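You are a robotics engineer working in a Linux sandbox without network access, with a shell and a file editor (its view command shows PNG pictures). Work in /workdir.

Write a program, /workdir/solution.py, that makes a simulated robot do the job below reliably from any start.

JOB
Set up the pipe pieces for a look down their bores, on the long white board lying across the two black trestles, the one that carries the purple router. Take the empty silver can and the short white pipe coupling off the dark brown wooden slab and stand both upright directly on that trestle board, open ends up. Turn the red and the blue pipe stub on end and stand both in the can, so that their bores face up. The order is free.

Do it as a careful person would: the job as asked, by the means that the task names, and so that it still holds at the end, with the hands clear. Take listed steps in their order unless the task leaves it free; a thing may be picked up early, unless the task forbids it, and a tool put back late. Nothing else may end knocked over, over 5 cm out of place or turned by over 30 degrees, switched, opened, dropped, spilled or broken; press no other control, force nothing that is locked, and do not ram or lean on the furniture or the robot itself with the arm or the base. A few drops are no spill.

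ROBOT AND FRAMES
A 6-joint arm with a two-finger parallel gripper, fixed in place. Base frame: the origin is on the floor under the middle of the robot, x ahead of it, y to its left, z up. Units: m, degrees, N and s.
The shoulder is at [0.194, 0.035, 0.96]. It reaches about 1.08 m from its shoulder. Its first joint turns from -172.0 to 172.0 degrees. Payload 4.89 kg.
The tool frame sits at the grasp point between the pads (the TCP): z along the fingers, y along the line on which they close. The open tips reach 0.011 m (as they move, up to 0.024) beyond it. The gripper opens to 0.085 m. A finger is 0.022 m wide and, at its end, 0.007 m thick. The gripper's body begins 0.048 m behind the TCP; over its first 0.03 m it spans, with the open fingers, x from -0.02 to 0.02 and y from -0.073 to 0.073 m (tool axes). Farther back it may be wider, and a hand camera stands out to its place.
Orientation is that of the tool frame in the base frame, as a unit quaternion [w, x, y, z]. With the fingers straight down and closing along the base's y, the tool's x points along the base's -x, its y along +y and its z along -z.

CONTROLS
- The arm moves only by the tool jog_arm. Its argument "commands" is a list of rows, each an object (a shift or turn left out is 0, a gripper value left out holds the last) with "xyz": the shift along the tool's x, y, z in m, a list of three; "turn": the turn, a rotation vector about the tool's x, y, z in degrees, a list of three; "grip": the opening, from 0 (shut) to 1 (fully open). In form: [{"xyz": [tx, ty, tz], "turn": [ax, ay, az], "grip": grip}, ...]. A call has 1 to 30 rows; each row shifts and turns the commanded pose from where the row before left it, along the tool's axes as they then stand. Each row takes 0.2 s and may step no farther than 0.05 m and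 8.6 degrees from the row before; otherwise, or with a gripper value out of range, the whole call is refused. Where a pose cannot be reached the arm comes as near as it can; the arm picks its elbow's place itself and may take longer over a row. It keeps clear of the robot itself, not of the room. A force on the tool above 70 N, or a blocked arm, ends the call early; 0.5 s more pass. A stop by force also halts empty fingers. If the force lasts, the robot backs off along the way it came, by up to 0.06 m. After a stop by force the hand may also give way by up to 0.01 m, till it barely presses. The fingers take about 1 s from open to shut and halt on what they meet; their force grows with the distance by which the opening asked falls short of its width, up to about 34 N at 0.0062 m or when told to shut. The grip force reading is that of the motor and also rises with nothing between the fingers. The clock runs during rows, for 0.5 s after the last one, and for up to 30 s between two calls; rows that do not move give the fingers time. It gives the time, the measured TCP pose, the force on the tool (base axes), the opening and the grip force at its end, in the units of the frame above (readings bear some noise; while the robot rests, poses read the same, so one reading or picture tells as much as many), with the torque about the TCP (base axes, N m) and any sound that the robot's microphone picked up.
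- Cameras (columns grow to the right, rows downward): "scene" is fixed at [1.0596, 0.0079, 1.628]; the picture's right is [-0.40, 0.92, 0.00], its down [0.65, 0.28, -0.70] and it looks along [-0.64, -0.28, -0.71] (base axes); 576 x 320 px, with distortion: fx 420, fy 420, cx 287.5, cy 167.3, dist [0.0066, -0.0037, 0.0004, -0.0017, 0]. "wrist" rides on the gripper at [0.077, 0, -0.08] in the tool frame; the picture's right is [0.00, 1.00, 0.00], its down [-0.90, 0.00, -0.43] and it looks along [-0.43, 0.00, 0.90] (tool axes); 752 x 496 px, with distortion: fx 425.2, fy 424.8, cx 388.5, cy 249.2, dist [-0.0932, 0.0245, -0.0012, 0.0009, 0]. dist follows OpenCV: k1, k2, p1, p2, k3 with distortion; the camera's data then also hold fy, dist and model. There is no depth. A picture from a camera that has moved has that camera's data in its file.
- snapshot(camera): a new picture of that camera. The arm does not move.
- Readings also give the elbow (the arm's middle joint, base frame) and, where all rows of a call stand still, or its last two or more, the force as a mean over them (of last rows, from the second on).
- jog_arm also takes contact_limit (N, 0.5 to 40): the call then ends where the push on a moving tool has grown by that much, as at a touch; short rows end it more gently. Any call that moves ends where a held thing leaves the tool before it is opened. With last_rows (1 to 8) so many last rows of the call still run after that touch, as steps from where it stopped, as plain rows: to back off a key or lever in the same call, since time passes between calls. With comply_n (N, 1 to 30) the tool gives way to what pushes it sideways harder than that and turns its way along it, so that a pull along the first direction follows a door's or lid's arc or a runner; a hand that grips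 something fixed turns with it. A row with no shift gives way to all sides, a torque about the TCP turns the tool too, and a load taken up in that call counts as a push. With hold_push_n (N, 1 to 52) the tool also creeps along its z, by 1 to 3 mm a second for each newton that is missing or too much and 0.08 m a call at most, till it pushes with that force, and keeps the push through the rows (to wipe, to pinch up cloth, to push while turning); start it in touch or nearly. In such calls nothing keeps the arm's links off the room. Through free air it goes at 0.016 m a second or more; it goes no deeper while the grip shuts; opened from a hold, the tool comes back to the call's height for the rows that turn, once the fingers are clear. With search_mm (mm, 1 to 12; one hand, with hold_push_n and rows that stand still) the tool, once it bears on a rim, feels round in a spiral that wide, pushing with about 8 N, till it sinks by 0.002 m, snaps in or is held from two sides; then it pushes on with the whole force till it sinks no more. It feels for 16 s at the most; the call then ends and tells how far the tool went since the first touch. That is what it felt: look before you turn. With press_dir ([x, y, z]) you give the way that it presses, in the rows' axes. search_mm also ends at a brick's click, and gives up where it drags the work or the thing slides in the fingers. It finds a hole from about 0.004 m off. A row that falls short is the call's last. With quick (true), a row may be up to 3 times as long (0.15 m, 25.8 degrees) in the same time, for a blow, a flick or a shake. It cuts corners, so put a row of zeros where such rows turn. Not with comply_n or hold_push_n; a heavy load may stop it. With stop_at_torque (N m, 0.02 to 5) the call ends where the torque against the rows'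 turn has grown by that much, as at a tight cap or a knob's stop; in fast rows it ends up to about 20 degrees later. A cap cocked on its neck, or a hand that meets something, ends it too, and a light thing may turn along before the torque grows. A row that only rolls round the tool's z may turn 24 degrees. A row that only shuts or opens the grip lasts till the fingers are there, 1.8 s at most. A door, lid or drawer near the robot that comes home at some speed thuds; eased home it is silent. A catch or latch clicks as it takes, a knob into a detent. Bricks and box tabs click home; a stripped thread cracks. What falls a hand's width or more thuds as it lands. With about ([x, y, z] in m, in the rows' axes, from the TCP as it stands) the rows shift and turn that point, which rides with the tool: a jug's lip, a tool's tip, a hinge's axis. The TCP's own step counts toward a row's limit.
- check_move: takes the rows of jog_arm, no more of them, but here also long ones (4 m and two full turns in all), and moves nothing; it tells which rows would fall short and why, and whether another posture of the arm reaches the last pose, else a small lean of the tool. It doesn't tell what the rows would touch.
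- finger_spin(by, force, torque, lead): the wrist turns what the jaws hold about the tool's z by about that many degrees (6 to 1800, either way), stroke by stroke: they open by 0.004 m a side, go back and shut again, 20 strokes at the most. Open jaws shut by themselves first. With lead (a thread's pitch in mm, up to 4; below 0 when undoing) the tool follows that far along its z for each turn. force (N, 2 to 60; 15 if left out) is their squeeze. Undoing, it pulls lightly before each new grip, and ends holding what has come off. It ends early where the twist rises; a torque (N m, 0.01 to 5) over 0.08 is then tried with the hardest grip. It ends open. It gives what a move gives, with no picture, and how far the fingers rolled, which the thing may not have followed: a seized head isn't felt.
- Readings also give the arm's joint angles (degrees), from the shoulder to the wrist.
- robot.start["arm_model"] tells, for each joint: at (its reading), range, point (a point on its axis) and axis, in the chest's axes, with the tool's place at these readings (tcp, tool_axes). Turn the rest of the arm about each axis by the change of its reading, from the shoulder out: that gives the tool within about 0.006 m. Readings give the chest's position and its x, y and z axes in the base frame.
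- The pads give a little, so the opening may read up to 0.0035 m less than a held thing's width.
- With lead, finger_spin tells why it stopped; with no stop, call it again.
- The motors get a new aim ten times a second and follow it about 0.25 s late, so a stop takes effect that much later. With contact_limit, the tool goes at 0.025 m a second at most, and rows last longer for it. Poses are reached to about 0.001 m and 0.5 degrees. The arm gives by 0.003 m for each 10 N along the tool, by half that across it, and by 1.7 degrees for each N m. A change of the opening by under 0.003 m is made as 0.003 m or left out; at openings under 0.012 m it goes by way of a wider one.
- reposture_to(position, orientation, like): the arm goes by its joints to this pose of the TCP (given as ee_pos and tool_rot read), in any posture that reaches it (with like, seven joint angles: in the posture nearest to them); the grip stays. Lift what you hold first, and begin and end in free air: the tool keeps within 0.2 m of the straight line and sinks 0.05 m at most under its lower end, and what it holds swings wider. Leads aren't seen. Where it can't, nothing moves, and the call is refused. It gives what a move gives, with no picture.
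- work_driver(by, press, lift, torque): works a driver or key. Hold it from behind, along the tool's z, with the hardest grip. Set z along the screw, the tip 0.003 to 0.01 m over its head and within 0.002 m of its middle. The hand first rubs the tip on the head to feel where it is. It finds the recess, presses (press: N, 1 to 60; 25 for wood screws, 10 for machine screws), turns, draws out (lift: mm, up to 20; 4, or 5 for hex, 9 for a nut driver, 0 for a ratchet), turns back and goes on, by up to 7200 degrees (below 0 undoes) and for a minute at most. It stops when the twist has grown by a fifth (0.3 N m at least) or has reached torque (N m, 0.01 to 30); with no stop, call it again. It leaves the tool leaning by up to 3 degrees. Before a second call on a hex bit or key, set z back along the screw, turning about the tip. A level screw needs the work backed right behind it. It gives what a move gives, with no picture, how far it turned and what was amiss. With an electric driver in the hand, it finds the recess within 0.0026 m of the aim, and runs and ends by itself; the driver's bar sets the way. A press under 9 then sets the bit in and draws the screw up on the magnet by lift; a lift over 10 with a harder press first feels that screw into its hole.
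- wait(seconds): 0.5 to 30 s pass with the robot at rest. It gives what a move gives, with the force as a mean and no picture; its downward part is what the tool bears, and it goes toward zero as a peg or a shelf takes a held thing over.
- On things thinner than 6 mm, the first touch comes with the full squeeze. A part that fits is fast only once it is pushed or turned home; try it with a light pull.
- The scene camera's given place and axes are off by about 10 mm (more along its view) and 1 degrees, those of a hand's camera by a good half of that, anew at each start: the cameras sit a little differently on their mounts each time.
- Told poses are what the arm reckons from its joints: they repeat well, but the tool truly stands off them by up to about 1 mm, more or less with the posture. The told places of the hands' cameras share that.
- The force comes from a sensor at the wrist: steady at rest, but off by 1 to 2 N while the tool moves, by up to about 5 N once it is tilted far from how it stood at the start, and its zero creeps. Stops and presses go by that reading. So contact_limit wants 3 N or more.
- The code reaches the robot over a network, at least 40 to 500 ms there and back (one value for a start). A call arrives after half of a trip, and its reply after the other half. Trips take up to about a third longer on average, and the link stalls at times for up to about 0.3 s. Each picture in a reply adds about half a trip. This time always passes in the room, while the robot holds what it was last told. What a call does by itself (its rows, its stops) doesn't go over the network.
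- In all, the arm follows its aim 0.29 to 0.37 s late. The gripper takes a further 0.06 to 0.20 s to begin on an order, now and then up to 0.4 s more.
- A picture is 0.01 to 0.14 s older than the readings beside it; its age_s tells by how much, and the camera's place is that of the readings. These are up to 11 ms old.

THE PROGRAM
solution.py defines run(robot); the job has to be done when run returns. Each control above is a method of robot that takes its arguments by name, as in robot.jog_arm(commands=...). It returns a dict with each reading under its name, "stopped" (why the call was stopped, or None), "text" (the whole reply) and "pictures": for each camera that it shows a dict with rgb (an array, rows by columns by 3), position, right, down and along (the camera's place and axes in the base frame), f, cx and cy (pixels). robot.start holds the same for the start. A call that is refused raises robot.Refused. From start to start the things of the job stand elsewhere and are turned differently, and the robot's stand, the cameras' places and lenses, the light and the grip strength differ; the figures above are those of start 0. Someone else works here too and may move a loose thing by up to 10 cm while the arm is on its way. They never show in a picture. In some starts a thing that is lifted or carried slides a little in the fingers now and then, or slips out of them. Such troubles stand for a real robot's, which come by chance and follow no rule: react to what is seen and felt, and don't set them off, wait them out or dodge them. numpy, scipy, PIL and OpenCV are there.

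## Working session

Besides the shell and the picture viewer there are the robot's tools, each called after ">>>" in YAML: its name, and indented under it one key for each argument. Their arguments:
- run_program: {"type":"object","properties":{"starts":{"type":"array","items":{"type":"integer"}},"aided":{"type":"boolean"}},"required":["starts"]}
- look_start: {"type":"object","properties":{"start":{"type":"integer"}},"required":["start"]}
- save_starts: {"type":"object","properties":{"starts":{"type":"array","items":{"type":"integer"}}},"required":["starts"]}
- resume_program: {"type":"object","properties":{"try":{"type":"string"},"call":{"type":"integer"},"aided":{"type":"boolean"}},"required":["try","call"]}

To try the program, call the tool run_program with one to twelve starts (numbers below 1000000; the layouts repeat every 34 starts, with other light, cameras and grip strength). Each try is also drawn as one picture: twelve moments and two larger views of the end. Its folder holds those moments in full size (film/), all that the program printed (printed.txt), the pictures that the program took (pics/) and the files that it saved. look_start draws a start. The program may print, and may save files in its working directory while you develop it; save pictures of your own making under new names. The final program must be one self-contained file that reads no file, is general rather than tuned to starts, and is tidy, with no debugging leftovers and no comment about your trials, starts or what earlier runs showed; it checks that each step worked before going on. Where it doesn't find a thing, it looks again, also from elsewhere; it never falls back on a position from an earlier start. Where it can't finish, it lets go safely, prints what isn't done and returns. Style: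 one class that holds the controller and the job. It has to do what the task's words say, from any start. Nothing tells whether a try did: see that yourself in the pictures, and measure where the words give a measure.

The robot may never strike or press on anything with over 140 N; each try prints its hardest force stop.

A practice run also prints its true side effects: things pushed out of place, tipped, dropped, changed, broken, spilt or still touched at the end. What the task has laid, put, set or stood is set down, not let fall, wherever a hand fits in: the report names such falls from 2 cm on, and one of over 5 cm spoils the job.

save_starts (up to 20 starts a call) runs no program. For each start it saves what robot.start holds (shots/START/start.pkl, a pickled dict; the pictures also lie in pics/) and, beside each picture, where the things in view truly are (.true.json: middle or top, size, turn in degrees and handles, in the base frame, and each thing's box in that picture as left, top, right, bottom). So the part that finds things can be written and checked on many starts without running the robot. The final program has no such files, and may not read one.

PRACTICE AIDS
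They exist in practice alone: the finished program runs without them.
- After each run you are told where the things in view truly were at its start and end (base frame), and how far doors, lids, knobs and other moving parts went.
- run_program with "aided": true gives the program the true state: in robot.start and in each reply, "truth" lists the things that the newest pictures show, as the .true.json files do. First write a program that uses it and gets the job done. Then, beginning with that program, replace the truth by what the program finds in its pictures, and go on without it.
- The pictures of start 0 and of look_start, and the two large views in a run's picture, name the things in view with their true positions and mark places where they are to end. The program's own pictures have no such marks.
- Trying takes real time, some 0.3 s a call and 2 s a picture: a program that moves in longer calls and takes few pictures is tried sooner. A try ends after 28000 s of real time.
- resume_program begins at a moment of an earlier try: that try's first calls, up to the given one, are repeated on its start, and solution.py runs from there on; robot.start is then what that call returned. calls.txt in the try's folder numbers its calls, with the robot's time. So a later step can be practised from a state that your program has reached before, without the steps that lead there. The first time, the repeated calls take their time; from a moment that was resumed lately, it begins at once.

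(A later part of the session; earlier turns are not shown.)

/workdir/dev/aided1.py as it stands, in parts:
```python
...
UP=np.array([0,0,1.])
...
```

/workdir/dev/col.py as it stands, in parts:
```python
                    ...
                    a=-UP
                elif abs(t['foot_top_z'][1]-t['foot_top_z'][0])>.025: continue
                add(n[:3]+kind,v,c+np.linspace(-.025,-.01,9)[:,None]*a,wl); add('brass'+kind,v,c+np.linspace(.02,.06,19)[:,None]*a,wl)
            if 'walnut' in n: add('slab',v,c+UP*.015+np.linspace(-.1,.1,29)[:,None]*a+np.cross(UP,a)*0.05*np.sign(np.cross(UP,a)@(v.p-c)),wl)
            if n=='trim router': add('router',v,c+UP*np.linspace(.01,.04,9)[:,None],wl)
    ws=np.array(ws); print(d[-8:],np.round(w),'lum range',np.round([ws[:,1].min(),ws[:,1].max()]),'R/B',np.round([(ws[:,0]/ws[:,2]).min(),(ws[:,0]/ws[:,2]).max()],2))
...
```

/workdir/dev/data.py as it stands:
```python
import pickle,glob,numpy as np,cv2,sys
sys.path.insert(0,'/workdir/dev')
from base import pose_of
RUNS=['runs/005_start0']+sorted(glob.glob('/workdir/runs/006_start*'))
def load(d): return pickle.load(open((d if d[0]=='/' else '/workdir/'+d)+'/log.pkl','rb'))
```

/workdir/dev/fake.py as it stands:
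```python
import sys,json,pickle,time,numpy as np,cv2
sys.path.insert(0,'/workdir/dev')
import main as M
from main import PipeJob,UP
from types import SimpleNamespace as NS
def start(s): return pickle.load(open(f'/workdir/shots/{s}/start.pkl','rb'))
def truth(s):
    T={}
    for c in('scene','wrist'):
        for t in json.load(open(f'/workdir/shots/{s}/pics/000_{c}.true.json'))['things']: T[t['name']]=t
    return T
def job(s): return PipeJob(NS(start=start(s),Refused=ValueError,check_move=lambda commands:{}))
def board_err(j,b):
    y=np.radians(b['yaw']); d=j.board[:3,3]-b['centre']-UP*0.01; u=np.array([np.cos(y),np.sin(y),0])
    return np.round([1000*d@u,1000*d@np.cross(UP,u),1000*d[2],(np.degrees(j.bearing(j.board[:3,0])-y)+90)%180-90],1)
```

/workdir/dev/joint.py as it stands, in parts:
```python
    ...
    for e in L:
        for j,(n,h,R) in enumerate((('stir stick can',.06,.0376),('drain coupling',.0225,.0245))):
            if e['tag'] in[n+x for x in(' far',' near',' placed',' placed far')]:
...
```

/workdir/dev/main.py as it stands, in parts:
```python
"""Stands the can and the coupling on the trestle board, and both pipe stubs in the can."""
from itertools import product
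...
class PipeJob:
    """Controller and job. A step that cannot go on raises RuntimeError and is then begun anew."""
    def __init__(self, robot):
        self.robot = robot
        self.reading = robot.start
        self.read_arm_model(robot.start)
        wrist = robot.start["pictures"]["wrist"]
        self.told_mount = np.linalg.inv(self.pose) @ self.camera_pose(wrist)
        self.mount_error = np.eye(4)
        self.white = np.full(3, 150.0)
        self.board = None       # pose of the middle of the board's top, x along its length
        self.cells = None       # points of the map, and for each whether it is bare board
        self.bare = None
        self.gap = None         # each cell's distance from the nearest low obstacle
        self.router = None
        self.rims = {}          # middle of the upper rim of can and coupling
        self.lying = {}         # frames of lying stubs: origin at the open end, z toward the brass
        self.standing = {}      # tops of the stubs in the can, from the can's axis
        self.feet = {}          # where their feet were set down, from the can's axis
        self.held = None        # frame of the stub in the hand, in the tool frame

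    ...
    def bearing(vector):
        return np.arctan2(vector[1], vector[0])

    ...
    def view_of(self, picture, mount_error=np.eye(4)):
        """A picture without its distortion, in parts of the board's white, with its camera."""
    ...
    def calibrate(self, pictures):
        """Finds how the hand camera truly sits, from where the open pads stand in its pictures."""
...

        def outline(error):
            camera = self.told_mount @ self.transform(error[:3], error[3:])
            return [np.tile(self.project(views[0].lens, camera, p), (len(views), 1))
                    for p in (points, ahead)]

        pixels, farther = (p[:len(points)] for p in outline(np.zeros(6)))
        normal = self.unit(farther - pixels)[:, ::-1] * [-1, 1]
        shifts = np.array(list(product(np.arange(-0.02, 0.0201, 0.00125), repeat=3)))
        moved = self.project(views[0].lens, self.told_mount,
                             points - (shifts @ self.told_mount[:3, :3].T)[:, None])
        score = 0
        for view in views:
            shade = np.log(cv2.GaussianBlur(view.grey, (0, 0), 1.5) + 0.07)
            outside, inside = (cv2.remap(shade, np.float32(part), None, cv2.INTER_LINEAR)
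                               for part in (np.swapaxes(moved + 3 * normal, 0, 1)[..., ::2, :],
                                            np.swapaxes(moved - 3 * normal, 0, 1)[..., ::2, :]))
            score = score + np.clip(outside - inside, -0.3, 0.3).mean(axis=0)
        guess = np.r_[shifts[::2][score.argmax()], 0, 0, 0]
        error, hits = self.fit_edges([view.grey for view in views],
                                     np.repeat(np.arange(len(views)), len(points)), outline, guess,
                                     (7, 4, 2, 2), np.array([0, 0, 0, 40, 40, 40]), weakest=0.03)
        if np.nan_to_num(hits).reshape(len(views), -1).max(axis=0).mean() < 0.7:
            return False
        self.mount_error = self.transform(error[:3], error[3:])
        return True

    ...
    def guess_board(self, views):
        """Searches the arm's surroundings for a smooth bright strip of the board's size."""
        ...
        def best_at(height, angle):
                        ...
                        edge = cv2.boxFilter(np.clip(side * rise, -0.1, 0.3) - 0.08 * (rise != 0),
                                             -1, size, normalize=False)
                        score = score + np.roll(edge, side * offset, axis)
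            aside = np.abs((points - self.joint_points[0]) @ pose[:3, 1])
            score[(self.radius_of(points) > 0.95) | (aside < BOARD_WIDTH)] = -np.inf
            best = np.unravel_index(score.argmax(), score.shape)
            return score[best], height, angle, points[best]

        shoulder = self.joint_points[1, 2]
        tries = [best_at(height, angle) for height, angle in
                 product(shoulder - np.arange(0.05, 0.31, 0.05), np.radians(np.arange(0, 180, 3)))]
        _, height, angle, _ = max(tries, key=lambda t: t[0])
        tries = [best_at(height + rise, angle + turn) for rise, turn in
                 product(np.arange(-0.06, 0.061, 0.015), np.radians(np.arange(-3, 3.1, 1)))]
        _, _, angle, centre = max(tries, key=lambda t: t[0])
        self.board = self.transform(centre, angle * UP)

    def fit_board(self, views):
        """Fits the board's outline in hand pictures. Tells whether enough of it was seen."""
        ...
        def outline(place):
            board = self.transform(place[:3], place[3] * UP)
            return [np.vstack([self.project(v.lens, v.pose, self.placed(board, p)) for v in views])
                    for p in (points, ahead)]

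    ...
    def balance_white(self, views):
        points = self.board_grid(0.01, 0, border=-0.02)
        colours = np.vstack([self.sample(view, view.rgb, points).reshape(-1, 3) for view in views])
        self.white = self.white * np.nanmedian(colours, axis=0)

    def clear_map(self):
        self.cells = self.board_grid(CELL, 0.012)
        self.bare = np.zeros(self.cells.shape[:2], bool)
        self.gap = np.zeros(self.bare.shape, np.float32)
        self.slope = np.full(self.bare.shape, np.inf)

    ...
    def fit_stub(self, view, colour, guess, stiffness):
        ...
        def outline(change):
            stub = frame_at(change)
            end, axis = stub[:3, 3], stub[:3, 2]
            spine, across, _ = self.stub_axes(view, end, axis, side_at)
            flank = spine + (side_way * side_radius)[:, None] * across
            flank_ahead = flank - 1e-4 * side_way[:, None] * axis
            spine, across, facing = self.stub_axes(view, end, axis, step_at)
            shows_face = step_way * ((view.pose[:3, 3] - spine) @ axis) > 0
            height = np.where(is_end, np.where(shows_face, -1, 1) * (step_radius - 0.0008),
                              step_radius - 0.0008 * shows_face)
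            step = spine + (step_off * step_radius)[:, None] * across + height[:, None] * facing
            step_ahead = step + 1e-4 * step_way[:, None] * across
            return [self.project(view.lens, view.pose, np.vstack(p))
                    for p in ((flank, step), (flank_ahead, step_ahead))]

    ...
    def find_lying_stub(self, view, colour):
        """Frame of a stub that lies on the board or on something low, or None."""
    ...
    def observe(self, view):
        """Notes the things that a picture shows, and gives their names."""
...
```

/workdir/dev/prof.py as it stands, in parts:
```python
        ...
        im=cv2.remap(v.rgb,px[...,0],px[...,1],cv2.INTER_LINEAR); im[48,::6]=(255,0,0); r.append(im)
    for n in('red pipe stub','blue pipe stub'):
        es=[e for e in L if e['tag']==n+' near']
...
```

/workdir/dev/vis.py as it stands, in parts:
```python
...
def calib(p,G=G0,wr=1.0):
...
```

```bash
cd /workdir/dev; python - <<'E'
s=open('main.py').read()
s=s.replace('''        shoulder = self.joint_points[1, 2]
        tries = [best_at(height, angle) for height, angle in
                 product(shoulder - np.arange(0.05, 0.31, 0.05), np.radians(np.arange(0, 180, 3)))]
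        _, height, angle, _ = max(tries, key=lambda t: t[0])
''','''        if self.board is None:
            heights = self.joint_points[1, 2] - np.arange(0.05, 0.31, 0.05)
            tries = [best_at(*place) for place in product(heights, np.radians(np.arange(0, 180, 3)))]
            _, height, angle, _ = max(tries, key=lambda t: t[0])
        else:
            height, angle = self.level, self.bearing(self.board[:3, 0])
''')
s=s.replace('''        shifts = np.array(list(product(np.arange(-0.02, 0.0201, 0.00125), repeat=3)))
''','''        shifts = np.array(list(product(np.arange(-0.021, 0.0211, 0.0015), repeat=3)))
''')
s=s.replace('''            outside, inside = (cv2.remap(shade, np.float32(part), None, cv2.INTER_LINEAR)
                               for part in (np.swapaxes(moved + 3 * normal, 0, 1)[..., ::2, :],
                                            np.swapaxes(moved - 3 * normal, 0, 1)[..., ::2, :]))
            score = score + np.clip(outside - inside, -0.3, 0.3).mean(axis=0)
        guess = np.r_[shifts[::2][score.argmax()], 0, 0, 0]
''','''            outside, inside = (cv2.remap(shade, np.float32(moved + side * normal), None,
                                         cv2.INTER_LINEAR) for side in (3, -3))
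            score = score + np.clip(outside - inside, -0.3, 0.3).mean(axis=1)
        guess = np.r_[shifts[score.argmax()], 0, 0, 0]
''')
s=s.replace('''        self.bare = None
''','''        self.bare = None
        self.slope = None       # how steeply each cell was last seen
''')
open('main.py','w').write(s)
E
cat > t_cal.py <<'E'
from fake import *
from data import *
from scipy.spatial.transform import Rotation as Rot
import vis
def prep(d,verbose=True):
    L=load(d); s=int(d.split('start')[1]); j=job(s)
    pics=[e['pic'] for e in L if e['tag']=='survey']
    j.guess_board([j.view_of(p) for p in j.robot.start['pictures'].values()])
    j.balance_white([j.view_of(p) for p in pics])
    t=time.time(); ok=j.calibrate(pics); t=time.time()-t
    m=np.r_[1000*j.mount_error[:3,3],Rot.from_matrix(j.mount_error[:3,:3]).as_rotvec(degrees=True)]
    views=[j.view_of(p,j.mount_error) for p in pics]
    j.guess_board(views); e1=board_err(j,L[0]['truth']['primed board'])
    ok2=j.fit_board(views); e2=board_err(j,L[0]['truth']['primed board'])
    if verbose:
        r=vis.calib(L[5]['pic'])[0]
        print(s,ok,m.round(1),'ref',np.r_[r[:3]*1000,np.degrees(r[3:])].round(1),round(t,1),e1,ok2,e2,j.white.round(),flush=True)
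    return L,j
if __name__=='__main__':
    for d in RUNS: prep(d)
E
python t_cal.py
```

```text
0 True [ 3.4  0.6 -7.3  0.1 -0.5 -0.1] ref [ 3.   0.4 -7.5 -0.1 -0.5 -0.1] 0.3 [ 19.2  11.9 -34.    0. ] True [-2.8 -1.6 -0.1  0.1] [132. 136. 129.]
1 True [ 2.7  1.2 -5.8  0.2 -0.3 -0. ] ref [ 2.3  0.4 -6.1 -0.1 -0.2  0.1] 0.2 [-3.  12.6  1.1  0. ] True [ 1.4  0.1 -1.6  0. ] [161. 161. 161.]
12 True [-3.  -1.9  3.  -0.1  0.5 -0.3] ref [-3.1 -2.1  3.  -0.3  0.5 -0.3] 0.2 [ 19.8  -7.6 -29.1   0. ] True [ 2.   0.2 -0.8  0.1] [151. 151. 155.]
13 True [ 5.9  2.5 -0.8 -0.   0.8 -0.2] ref [ 6.1  1.7 -1.3 -0.2  0.8 -0.2] 0.2 [ -0.3   7.4 -14.2   0. ] True [-0.7 -1.9 -1.5 -0. ] [136. 128. 118.]
16 True [ 1.5 -2.6  1.5  0.4  0.4  0.6] ref [ 1.6 -2.8  1.9  0.   0.4  0.6] 0.2 [  3.8  14.4 -14.    0. ] True [-3.6 -2.1 -1.8  0.1] [174. 168. 166.]
17 True [ -1.   -1.8 -12.4   1.1   0.3  -0. ] ref [ -0.6  -2.7 -11.8   0.6   0.3  -0. ] 0.3 [ 27.   12.6 -44.1   0. ] True [-6.  -5.4 -2.8  0.1] [145. 141. 137.]
20 True [0.3 2.7 8.1 0.9 0.5 0.3] ref [0.7 2.  8.2 0.3 0.5 0.3] 0.3 [  3.1  12.3 -14.1   0. ] True [-2.5 -1.4 -2.   0.1] [136. 151. 162.]
23 True [-3.7 -1.4 -7.9 -0.7 -0.4 -0. ] ref [-3.2 -1.2 -8.1 -0.8 -0.3 -0.1] 0.2 [ 19.2  11.9 -34.1   0. ] True [-3.  -0.  -1.7  0.1] [169. 161. 155.]
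29 True [-3.   2.8  2.8 -0.2  0.6 -0.3] ref [-2.9  2.1  2.7 -0.4  0.5 -0.2] 0.3 [  3.8  14.4 -14.    0. ] True [-0.7 -0.7 -1.1  0. ] [136. 138. 132.]
8 True [-3.2 -0.3 -3.6 -0.2  0.  -0.2] ref [-3.1 -0.3 -3.5 -0.3 -0.  -0.2] 0.3 [  3.1  12.3 -14.1   0. ] True [-0.7 -1.1 -2.3  0.1] [198. 174. 163.]
9 True [-2.5 -0.4  5.6 -0.3  0.1 -0.1] ref [-2.2 -1.1  5.7 -0.5  0.1 -0.1] 0.2 [-10.8  11.9   1.    0. ] True [ 0.3  0.9 -1.  -0.1] [99. 96. 90.]
```

```bash
cd /workdir/dev; cat > t_obs.py <<'E'
from t_cal import *
N={'can':'stir stick can','coupling':'drain coupling','red':'red pipe stub','blue':'blue pipe stub'}
def rim_err(rim,t): return (1000*(rim-np.r_[t['centre'][:2],t['foot_top_z'][1]])).round(1)
def stub_err(S,t):
    y=np.radians(t['yaw']); a=np.array([np.cos(y),np.sin(y),0]); d=S[:3,3]+0.07*S[:3,2]-t['centre']
    return np.round([1000*d@a,1000*d@np.cross(UP,a),1000*d[2],(np.degrees(np.arctan2(S[1,2],S[0,2])-y)+180)%360-180,np.degrees(np.arcsin(S[2,2]))],1)
if __name__=='__main__':
  for d in RUNS[int(sys.argv[1])::2]:
    L,j=prep(d,False); j.clear_map(); print(d)
    if d.endswith('16'): L=L[:11]
    for i,e in enumerate(L):
        if e['pic']['rgb'].shape[1]!=752: continue
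        if not any(k in e['tag'] for k in('survey','far','near','placed','check')): continue
        j.reading=e['r']; v=j.view_of(e['pic'],j.mount_error); t=time.time(); seen=j.observe(v); out=''
        for n in N:
            if n in seen: out+=f" {n}{rim_err(j.rims[n],e['truth'][N[n]]) if n in j.rims else stub_err(j.lying[n],e['truth'][N[n]])}"
            elif N[n] in e['seen']: out+=f' {n}--'
        print(i,e['tag'].replace('pipe stub ','').replace('stir stick ','').replace('drain ',''),'%.1f'%(time.time()-t),' '.join(out.split()),flush=True)
    print('router',j.router,L[0]['truth']['trim router']['centre'] if 'trim router' in L[0]['truth'] else None)
E
export OMP_NUM_THREADS=1 OPENBLAS_NUM_THREADS=1; python t_obs.py 0 > b0.txt 2>&1 & python t_obs.py 1 > b1.txt 2>&1; wait; head -80 b0.txt
```

```text
runs/005_start0
0 survey 0.6 can-- coupling[-1.9 0.8 1.9] red-- blue--
1 survey 0.7 can[ 0.9 0.8 -4. ] coupling[-1.7 -0.8 1.2] red-- blue--
2 survey 0.8 can[ 0.8 0.8 -1.4] coupling-- red-- blue--
3 survey 0.4 can[ 0.6 -0.4 -2.5] coupling[-1.7 1.6 1. ] red-- blue--
4 survey 0.4 can-- coupling-- red-- blue--
8 can far 0.6 can[-0.4 0.7 -0.6] coupling[-1.2 1. 0.8] red-- blue--
9 can near 0.4 can[-0.1 0.4 -0.1] coupling[-0.5 0.7 0.6] red-- blue--
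10 can near 0.4 can[ 0. 0.3 -0.3] coupling[-0.4 0.6 0.5] red-- blue--
14 can placed 0.4 can[-0.6 0.4 0.1] coupling-- red-- blue--
15 can placed far 0.4 can[-1.1 0.4 -0.5] coupling[-1. 1.2 0.7] red-- blue--
16 coupling far 0.6 can-- coupling[-0.8 0.4 1. ] red-- blue--
17 coupling near 0.4 can-- coupling[-0.2 0.2 0.3] red-- blue--
18 coupling near 0.4 can-- coupling[-0.1 0.3 0.3] red-- blue--
22 coupling placed 0.4 can-- coupling[-0.7 0.3 0.1] red-- blue--
23 coupling placed far 0.5 can[-0.8 1. -0.9] coupling[-1.3 0.7 0.8] red-- blue--
24 red far 0.6 can-- coupling[-1.6 0.4 1.4] red-- blue--
25 red near 0.5 can-- coupling-- red-- blue--
26 red near 0.5 can-- coupling-- red-- blue--
34 red check 0.4 can[-1.2 0.3 0.4] coupling-- red-- blue--
35 blue far 0.5 can-- coupling-- red-- blue--
36 blue near 0.5 can-- coupling-- red-- blue--
37 blue near 0.5 can-- coupling-- red-- blue--
45 blue check 0.4 can[-1.1 0.4 0.9] coupling-- red-- blue--
router [0.53122214 0.37472898 0.93391097] None
/workdir/runs/006_start12
0 survey 0.8 can-- coupling[1.7 2.7 0.8] red-- blue--
1 survey 0.6 can[ 0.2 0.3 -0.4] coupling[0.2 0.8 2.2] red-- blue--
2 survey 0.5 can[ 0.5 -1. -1.8] coupling[ 2.1 1.5 -0.1] red-- blue--
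3 survey 0.4 can-- coupling-- red-- blue--
4 survey 0.4 can-- coupling-- red-- blue--
8 can far 0.6 can[ 0.7 0.9 -0.4] coupling[0.8 1.7 1.8] red-- blue--
9 can near 0.6 can[ 0.6 -0.1 0.2] coupling[0.4 0.5 1.2] red-- blue--
10 can near 0.6 can[ 0.3 0.2 -0.4] coupling[0.2 0.8 0.6] red-- blue--
14 can placed 0.4 can[ 0.6 -0.2 -0. ] coupling-- red-- blue--
15 can placed far 0.4 can[ 0.9 1. -0.1] coupling-- red-- blue--
16 coupling far 0.6 can[ 1.1 0.1 -1.5] coupling[1.5 1.2 0.8] red-- blue--
17 coupling near 0.4 can-- coupling[1.3 0.8 0.5] red-- blue--
18 coupling near 0.4 can-- coupling[1.1 0.5 0.3] red-- blue--
22 coupling placed 0.4 can-- coupling[ 1.1 -0. 0.5] red-- blue--
23 coupling placed far 0.6 can[1.3 1.1 0.2] coupling[1.3 0.8 0.5] red-- blue--
24 red far 0.6 can-- coupling[ 1.6 0.8 -0.2] red-- blue--
25 red near 0.5 can-- coupling-- red-- blue--
26 red near 0.5 can-- coupling-- red-- blue--
34 red check 0.5 can[0.5 0.8 0.6] coupling[0.7 0.6 1.8] red-- blue--
35 blue far 0.6 can-- coupling-- red-- blue--
36 blue near 0.5 can-- coupling-- red-- blue--
37 blue near 0.6 can-- coupling-- red-- blue--
45 blue check 0.4 can[0.5 1.1 1.2] coupling[0.6 0.7 1.8] red-- blue--
router [ 0.0579506  -0.93573775  0.93318795] None
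/workdir/runs/006_start16
0 survey 0.7 can-- coupling[-2.2 1.4 0.9] red-- blue--
1 survey 0.8 can[-0. 0.1 -3.6] coupling[-2.7 -0.8 0.4] red-- blue--
2 survey 0.9 can[ 0.5 0.8 -2. ] coupling-- red-- blue--
3 survey 0.4 can[ 0.4 -0.9 -4.2] coupling[-2.8 2. -0.3] red-- blue--
4 survey 0.5 can-- coupling-- red-- blue--
8 can far 0.7 can[-0.5 0.5 -1.2] coupling[-1.4 1. -0.1] red-- blue--
9 can near 0.4 can[-0.4 -0.2 -0.4] coupling[-1. 0.2 0. ] red-- blue--
10 can near 0.4 can[-0.5 -0.1 -0.6] coupling[-1. 0.3 -0.2] red-- blue--
router [0.58129943 0.27625168 0.93220101] None
/workdir/runs/006_start20
0 survey 0.8 can-- coupling[-2. -0.1 3.9] red-- blue--
1 survey 0.5 can[ 0.5 -0.5 -3.6] coupling[-1.9 -1.4 0.5] red-- blue--
2 survey 0.5 can[ 0.8 0.3 -1.5] coupling[-0.1 2. -0.5] red-- blue--
3 survey 0.4 can[ 0.4 -1.2 -2.7] coupling[-1.9 0.8 0.5] red-- blue--
4 survey 0.4 can-- coupling-- red-- blue--
8 can far 0.5 can[-0.3 -0.2 -0.2] coupling[-1. 0.3 0.7] red-- blue--
9 can near 0.4 can[-0.1 -0.6 -0.4] coupling[-0.5 -0.1 0.3] red-- blue--
10 can near 0.4 can[-0.1 -0.5 -0.5] coupling[-0.6 0. 0.2] red-- blue--
14 can placed 0.4 can[ 0.2 0. -0.3] coupling-- red-- blue--
15 can placed far 0.4 can[-0.4 0.2 0.1] coupling[-1.3 0.8 0.2] red-- blue--
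16 coupling far 0.5 can-- coupling[-1. 0.3 1. ] red-- blue--
17 coupling near 0.4 can-- coupling[-0.7 -0.6 0.3] red-- blue--
18 coupling near 0.4 can-- coupling[-0.6 -0.4 0.3] red-- blue--
22 coupling placed 0.4 can-- coupling[-0.4 0. 0.1] red-- blue--
23 coupling placed far 0.5 can[-0.7 -0.2 0.5] coupling[-1. 0.9 0.7] red-- blue--
24 red far 0.5 can-- coupling-- red-- blue--
25 red near 0.6 can-- coupling-- red-- blue--
26 red near 0.6 can-- coupling-- red-- blue--
34 red check 0.5 can[-0.2 0.1 -0. ] coupling-- red-- blue--
```

```bash
cd /workdir/dev; cat > t_dbg.py <<'E'
from t_obs import *
d=[r for r in RUNS if r.endswith('start'+sys.argv[1])][0]; L,j=prep(d,False); j.clear_map()
orig=PipeJob.fit_edges; ims=[]
def fe(images,layers,outline,guess,reaches,stiffness,weakest=0.012):
    f,h=orig(images,layers,outline,guess,reaches,stiffness,weakest); px,ah=outline(f); p0=outline(guess)[0]
    c=px.mean(0).round().astype(int); R=int(max(40,np.ptp(px,axis=0).max()/2+15)); k=360/(2*R)
    M=np.array([[k,0,-k*(c[0]-R)],[0,k,-k*(c[1]-R)]]); im=cv2.warpAffine(np.clip(v.rgb*170,0,255).astype(np.uint8),M,(360,360),flags=cv2.INTER_CUBIC)
    for p,a,hh in zip(px,ah,h):
        q=(M@np.r_[p,1]); al=(a-p)/np.linalg.norm(a-p); n=np.array([-al[1],al[0]])
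        cv2.line(im,tuple(q.round().astype(int)),tuple((q+5*n).round().astype(int)),(255,255,0),1)
        cv2.circle(im,tuple(q.round().astype(int)),1,(0,255,0) if hh==1 else (255,0,255),-1)
    ims.append(im); print('share',np.nan_to_num(h).mean(),f.round(4)); return f,h
j.fit_edges=fe
om=j.match_stub
def ms(*a):
    s=om(*a); print('match',s.max()); return s
j.match_stub=ms
for a in sys.argv[2:]:
    i,c=a.split(':'); e=L[int(i)]; j.reading=e['r']; v=j.view_of(e['pic'],j.mount_error); S=j.find_lying_stub(v,c); print(a,None if S is None else stub_err(S,e['truth'][N[c]]))
while len(ims)%4: ims.append(np.zeros((360,360,3),np.uint8))
if ims: cv2.imwrite('v.png',np.vstack([np.hstack(ims[i:i+4]) for i in range(0,len(ims),4)])[...,::-1])
E
python t_dbg.py 0 24:red 25:red 35:blue 36:blue
```

```text
match 0.8232512297453703
share 0.14814814814814814 [ 0.0022 -0.0077 -0.0048 -0.1706  1.2967]
24:red None
match 0.8776548032407407
share 0.35185185185185186 [ 0.0399  0.0023  0.0202 -0.0496  0.0459]
share 0.37037037037037035 [-0.     -0.0003  0.0053 -0.051  -0.    ]
25:red None
match 0.9259548611111111
share 0.0 [-0.     -0.2795  0.0035  0.9618  0.    ]
share 0.0 [ 0.     -2.0296  0.061   1.2813  0.    ]
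35:blue None
match 0.8882812499999999
share 0.0 [-0.     -0.0774 -0.0019  0.1386  0.    ]
share 0.1111111111111111 [-0.      0.0036  0.0043  0.2183 -0.    ]
36:blue None
```

View /workdir/dev/v.png

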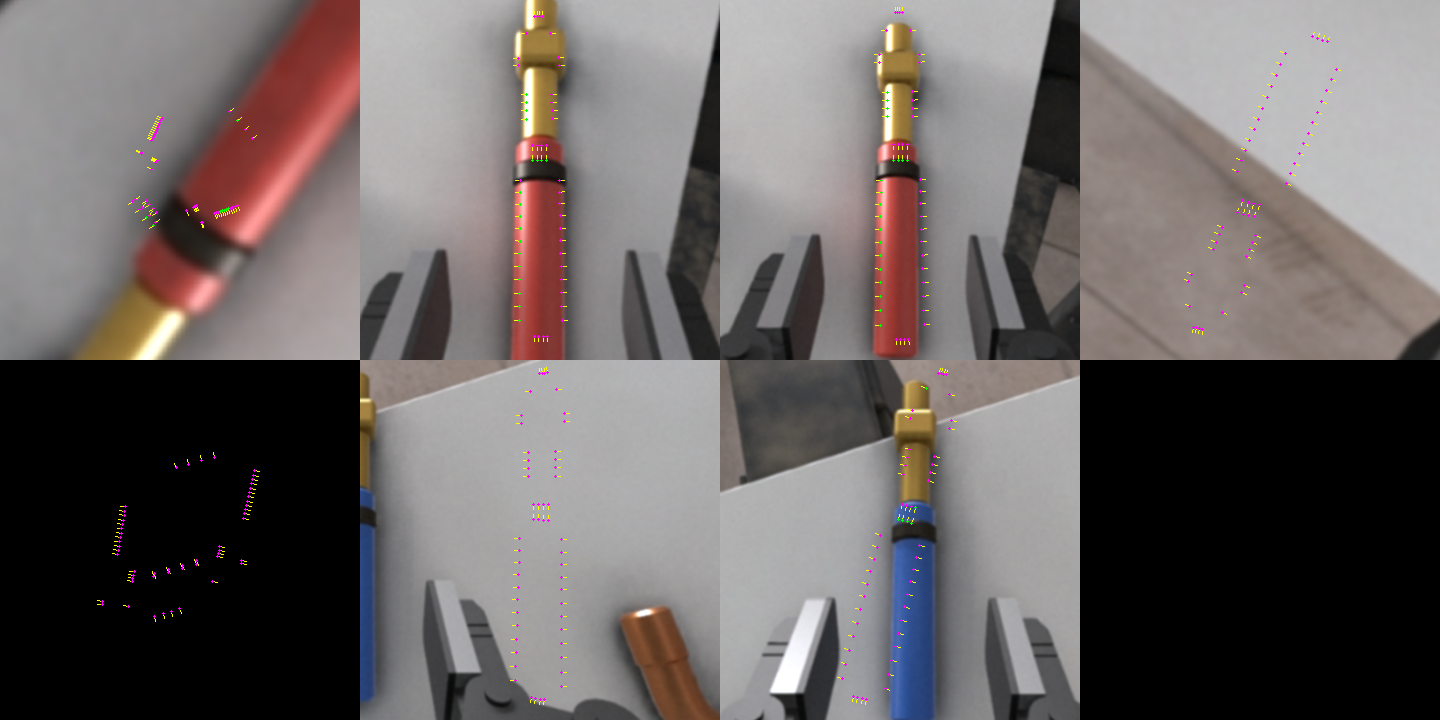

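```bash
cd /workdir/dev; sed -i 's/flank_ahead = flank - 1e-4/flank_ahead = flank + 1e-4/; s/step_ahead = step + 1e-4/step_ahead = step - 1e-4/' main.py; python t_dbg.py 0 24:red 25:red 35:blue 36:blue
```

```text
match 0.8232512297453703
share 0.7592592592592593 [ 0.0007  0.0011  0.0003 -0.0366  0.0119]
share 0.7962962962962963 [ 0.      0.001   0.0001 -0.0355  0.    ]
24:red [-1.1 -0.4 -0.1 -0.1 -0. ]
match 0.8776548032407407
share 0.8148148148148148 [ 0.0001  0.0007 -0.001  -0.0308 -0.0111]
share 0.7777777777777778 [-0.      0.0007 -0.0011 -0.0308 -0.0001]
25:red [ 1.2  0.5 -0.1  0.2  0. ]
match 0.9259548611111111
share 1.0 [ 0.0013 -0.0002  0.0005  0.0043 -0.0001]
share 0.9814814814814815 [ 0.     -0.0001  0.0002  0.0045  0.    ]
35:blue [-0.5  0.8 -0.1 -0.4 -0. ]
match 0.8882812499999999
share 0.9629629629629629 [-0.0005 -0.0001 -0.0025 -0.0003 -0.0139]
share 0.8888888888888888 [-0.     -0.0001 -0.0025 -0.0005 -0.0001]
36:blue [ 1.4  0.1 -0.1 -0.1  0. ]
```

View /workdir/dev/v.png

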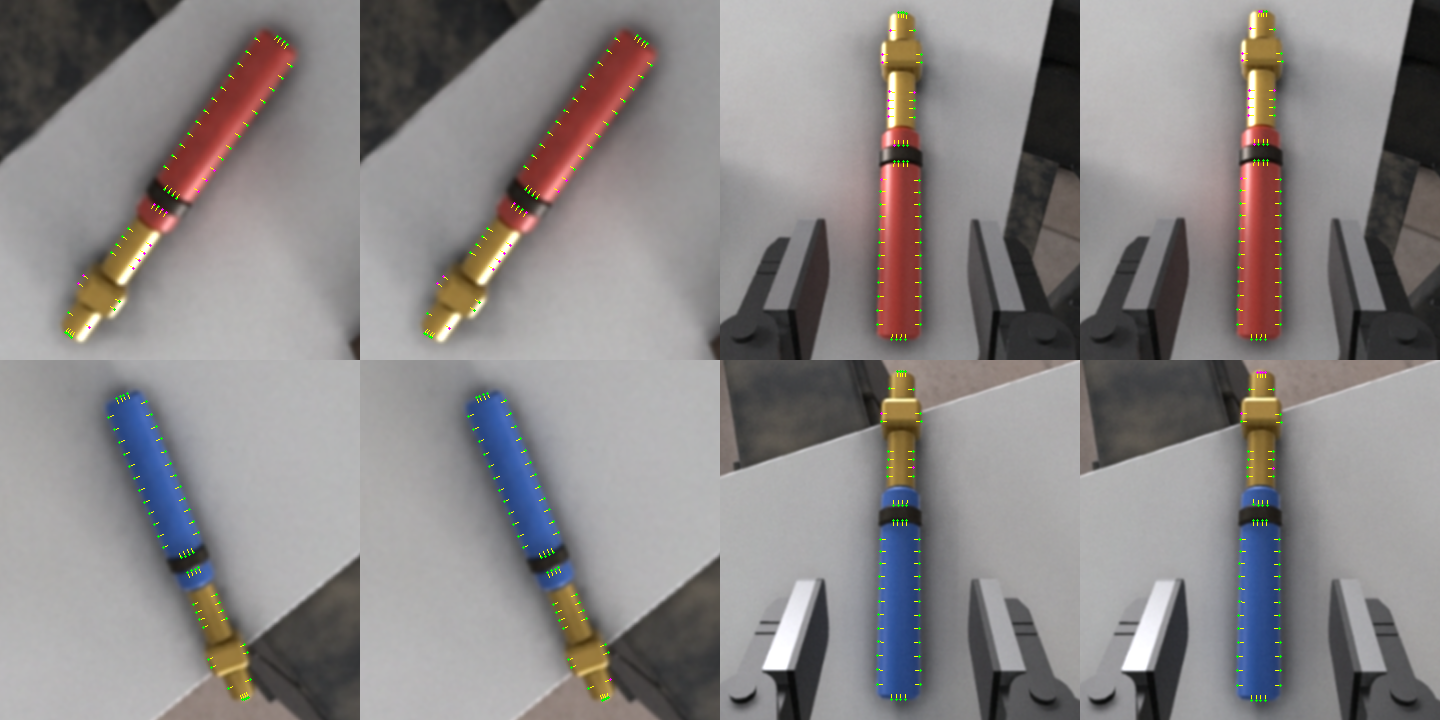

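```bash
cd /workdir/dev; export OMP_NUM_THREADS=1 OPENBLAS_NUM_THREADS=1; python t_obs.py 0 > b0.txt 2>&1 & python t_obs.py 1 > b1.txt 2>&1; wait; cat b0.txt b1.txt > all.txt; python - <<'E'
import re,numpy as np
run=None; st={}
for l in open('/workdir/dev/all.txt'):
    if 'runs/' in l: run=l.strip().split('/')[-1]; continue
    if l.startswith('router'): continue
    m=re.match(r'(\d+) ([a-z ]+) [\d.]+ ?(.*)',l)
    if not m: print(l); continue
    tag=m[2]; f={n:np.array(x.split(),float) for n,x in re.findall(r'(\w+)\[([^\]]*)\]',m[3])}
    tgt=tag.split()[0]
    if tgt in('can','coupling','red','blue') and 'check' not in tag and tgt not in f: print('MISS',run,l.strip())
    if tag=='survey' and m[1]=='1' and len(f)<4: print('MISS',run,l.strip())
    for n,e in f.items():
        if np.abs(e[:2]).max()>4 or abs(e[2])>6 or (len(e)>3 and abs(e[3])>2): print('BAD',run,m[1],tag,n,e)
        if n==tgt: st.setdefault((n if n in('can','coupling') else 'stub',tag.split()[-1]),[]).append(e)
for k,v in st.items(): v=np.array(v); print(k,len(v),np.median(v,0).round(1),np.percentile(np.abs(v),95,axis=0).round(1))
E
```

```text
BAD 005_start0 2 survey blue [-3.9  7.1 -0.1 -0.6  0. ]
BAD 005_start0 8 can far red [-7.5  4.1 16.3 -0.7 -3.4]
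MISS 006_start12 1 survey 0.6 can[ 0.2 0.3 -0.4] coupling[0.2 0.8 2.2] red[ 0.1 -0.6 -0.8 0.4 0. ] blue--
BAD 006_start16 2 survey blue [-3.9  5.1 -1.8 -0.5 -0. ]
BAD 006_start20 0 survey blue [  1.7   0.8 -10.2  -3.   26.7]
MISS 006_start20 1 survey 0.6 can[ 0.5 -0.5 -3.6] coupling[-1.9 -1.4 0.5] red-- blue[ 1.5 -1.5 -2. 0.2 -0. ]
MISS 006_start29 40 blue far 0.5 can-- coupling-- red-- blue--
BAD 006_start9 17 coupling near blue [ 6.  -3.3  4.7 -6.4  9.8]
BAD 006_start9 29 red far red [-7.3 -2.3 15.6  0.1  3.8]
MISS 006_start1 1 survey 0.6 can[ 0.2 0.2 -1.8] coupling[-1.4 -0.1 1.2] red[-0.3 -0.2 -1.6 0. 0. ] blue--
BAD 006_start1 2 survey red [  7.6 -18.5  16.1 -26.2  21.8]
BAD 006_start1 10 can near red [ 1.7 -7.2  7.2 -4.9  6.1]
MISS 006_start13 1 survey 0.5 can[ 0.5 1.7 -5.5] coupling[-1.4 -1.1 -0.3] red-- blue--
BAD 006_start17 0 survey coupling [-4.6  2.   1.5]
BAD 006_start17 0 survey red [-0.7  4.5 -2.8 -0.1  0. ]
BAD 006_start17 0 survey blue [ 4.1  1.2 -2.8 -0.2  0. ]
MISS 006_start17 1 survey 0.5 can[ 1. 1. -9.3] coupling[-5.6 -3.2 3.3] red-- blue--
BAD 006_start17 1 survey can [ 1.   1.  -9.3]
BAD 006_start17 1 survey coupling [-5.6 -3.2  3.3]
BAD 006_start17 2 survey coupling [-2.3  5.  -1.4]
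BAD 006_start17 2 survey red [ 5.6  6.2 -2.8 -0.5  0. ]
BAD 006_start17 2 survey blue [11.7 -5.1 -2.8  0.6  0. ]
BAD 006_start17 3 survey can [-0.1 -2.5 -6.4]
BAD 006_start17 3 survey coupling [-8.   4.4  5.9]
BAD 006_start17 8 can far red [ 9.7  9.5 16.6  3.8 10.6]
BAD 006_start17 23 coupling placed far red [ 8.9 13.1 12.6 11.5 14.9]
BAD 006_start17 24 red far blue [13.6 -0.7 10.7 -1.1 11.3]
BAD 006_start23 2 survey blue [-1.4  4.1 -1.7 -0.8 -0. ]
BAD 006_start8 15 can placed far red [-9.6 18.2 18.4 -3.8 -5. ]
('can', 'far') 21 [-0.3  0.3 -0.5] [1.5 0.9 2.2]
('can', 'near') 22 [-0.1 -0.1 -0.5] [0.5 0.6 0.7]
('can', 'placed') 10 [-0.2  0.1 -0.4] [0.6 0.9 0.6]
('coupling', 'far') 20 [-0.8  0.4  0.7] [2.  1.2 1. ]
('coupling', 'near') 20 [-0.4  0.1  0. ] [1.1 0.8 0.5]
('coupling', 'placed') 10 [-0.4  0.   0. ] [1.1 0.6 0.5]
('stub', 'far') 25 [ 0.  -0.1 -1.6  0.1  0. ] [2.4 2.5 2.8 0.7 0. ]
('stub', 'near') 52 [ 0.4  0.1 -1.6 -0.   0. ] [2.9 0.9 2.8 0.5 0. ]
```

```bash
cd /workdir/dev; python t_dbg.py 29 40:blue; cp v.png v1.png; python t_dbg.py 9 29:red 30:red; cp v.png v2.png; python t_dbg.py 17 8:red 24:blue; python - <<'E'
from data import *
a=[cv2.imread(f'/workdir/dev/{n}.png')[:360] for n in('v2','v')]
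L=load('runs/006_start29'); im=L[40]['pic']['rgb'][...,::-1]; print(L[40]['truth']['blue pipe stub'])
L=load('runs/006_start9'); im2=L[29]['pic']['rgb'][...,::-1]; print(L[29]['truth']['red pipe stub'])
cv2.imwrite('/workdir/dev/v.png',np.vstack(a+[np.hstack([im[:,:720],im2[:,:720]])]))
E
```

```text
match 0.34599971064814816
40:blue None
match 0.6827003761574074
share 0.5925925925925926 [ 0.0024  0.0022 -0.0005  0.0248 -0.0662]
29:red [-7.3 -2.3 15.6  0.1  3.8]
match 0.7437282986111111
share 0.8333333333333334 [ 4.900e-03 -1.000e-04 -3.000e-04  2.900e-03 -1.816e-01]
30:red [ 0.2  0.9 -1.9 -0.6 10.4]
match 0.8595793547453703
share 0.8888888888888888 [-0.0194  0.006   0.0115 -0.0552 -0.1855]
8:red [ 9.7  9.5 16.6  3.8 10.6]
match 0.8908655237268519
share 0.9259259259259259 [-0.0135 -0.0014  0.0092  0.0102 -0.1976]
24:blue [13.6 -0.7 10.7 -1.1 11.3]
{'name': 'blue pipe stub', 'centre': [0.686, -0.453, 0.818], 'size': [0.14, 0.018, 0.018], 'yaw': 33.0, 'tilt': 0, 'foot_top_z': [0.808, 0.827]}
{'name': 'red pipe stub', 'centre': [0.635, -0.351, 0.829], 'size': [0.14, 0.018, 0.018], 'yaw': 37.0, 'tilt': 13, 'foot_top_z': [0.807, 0.852]}
```

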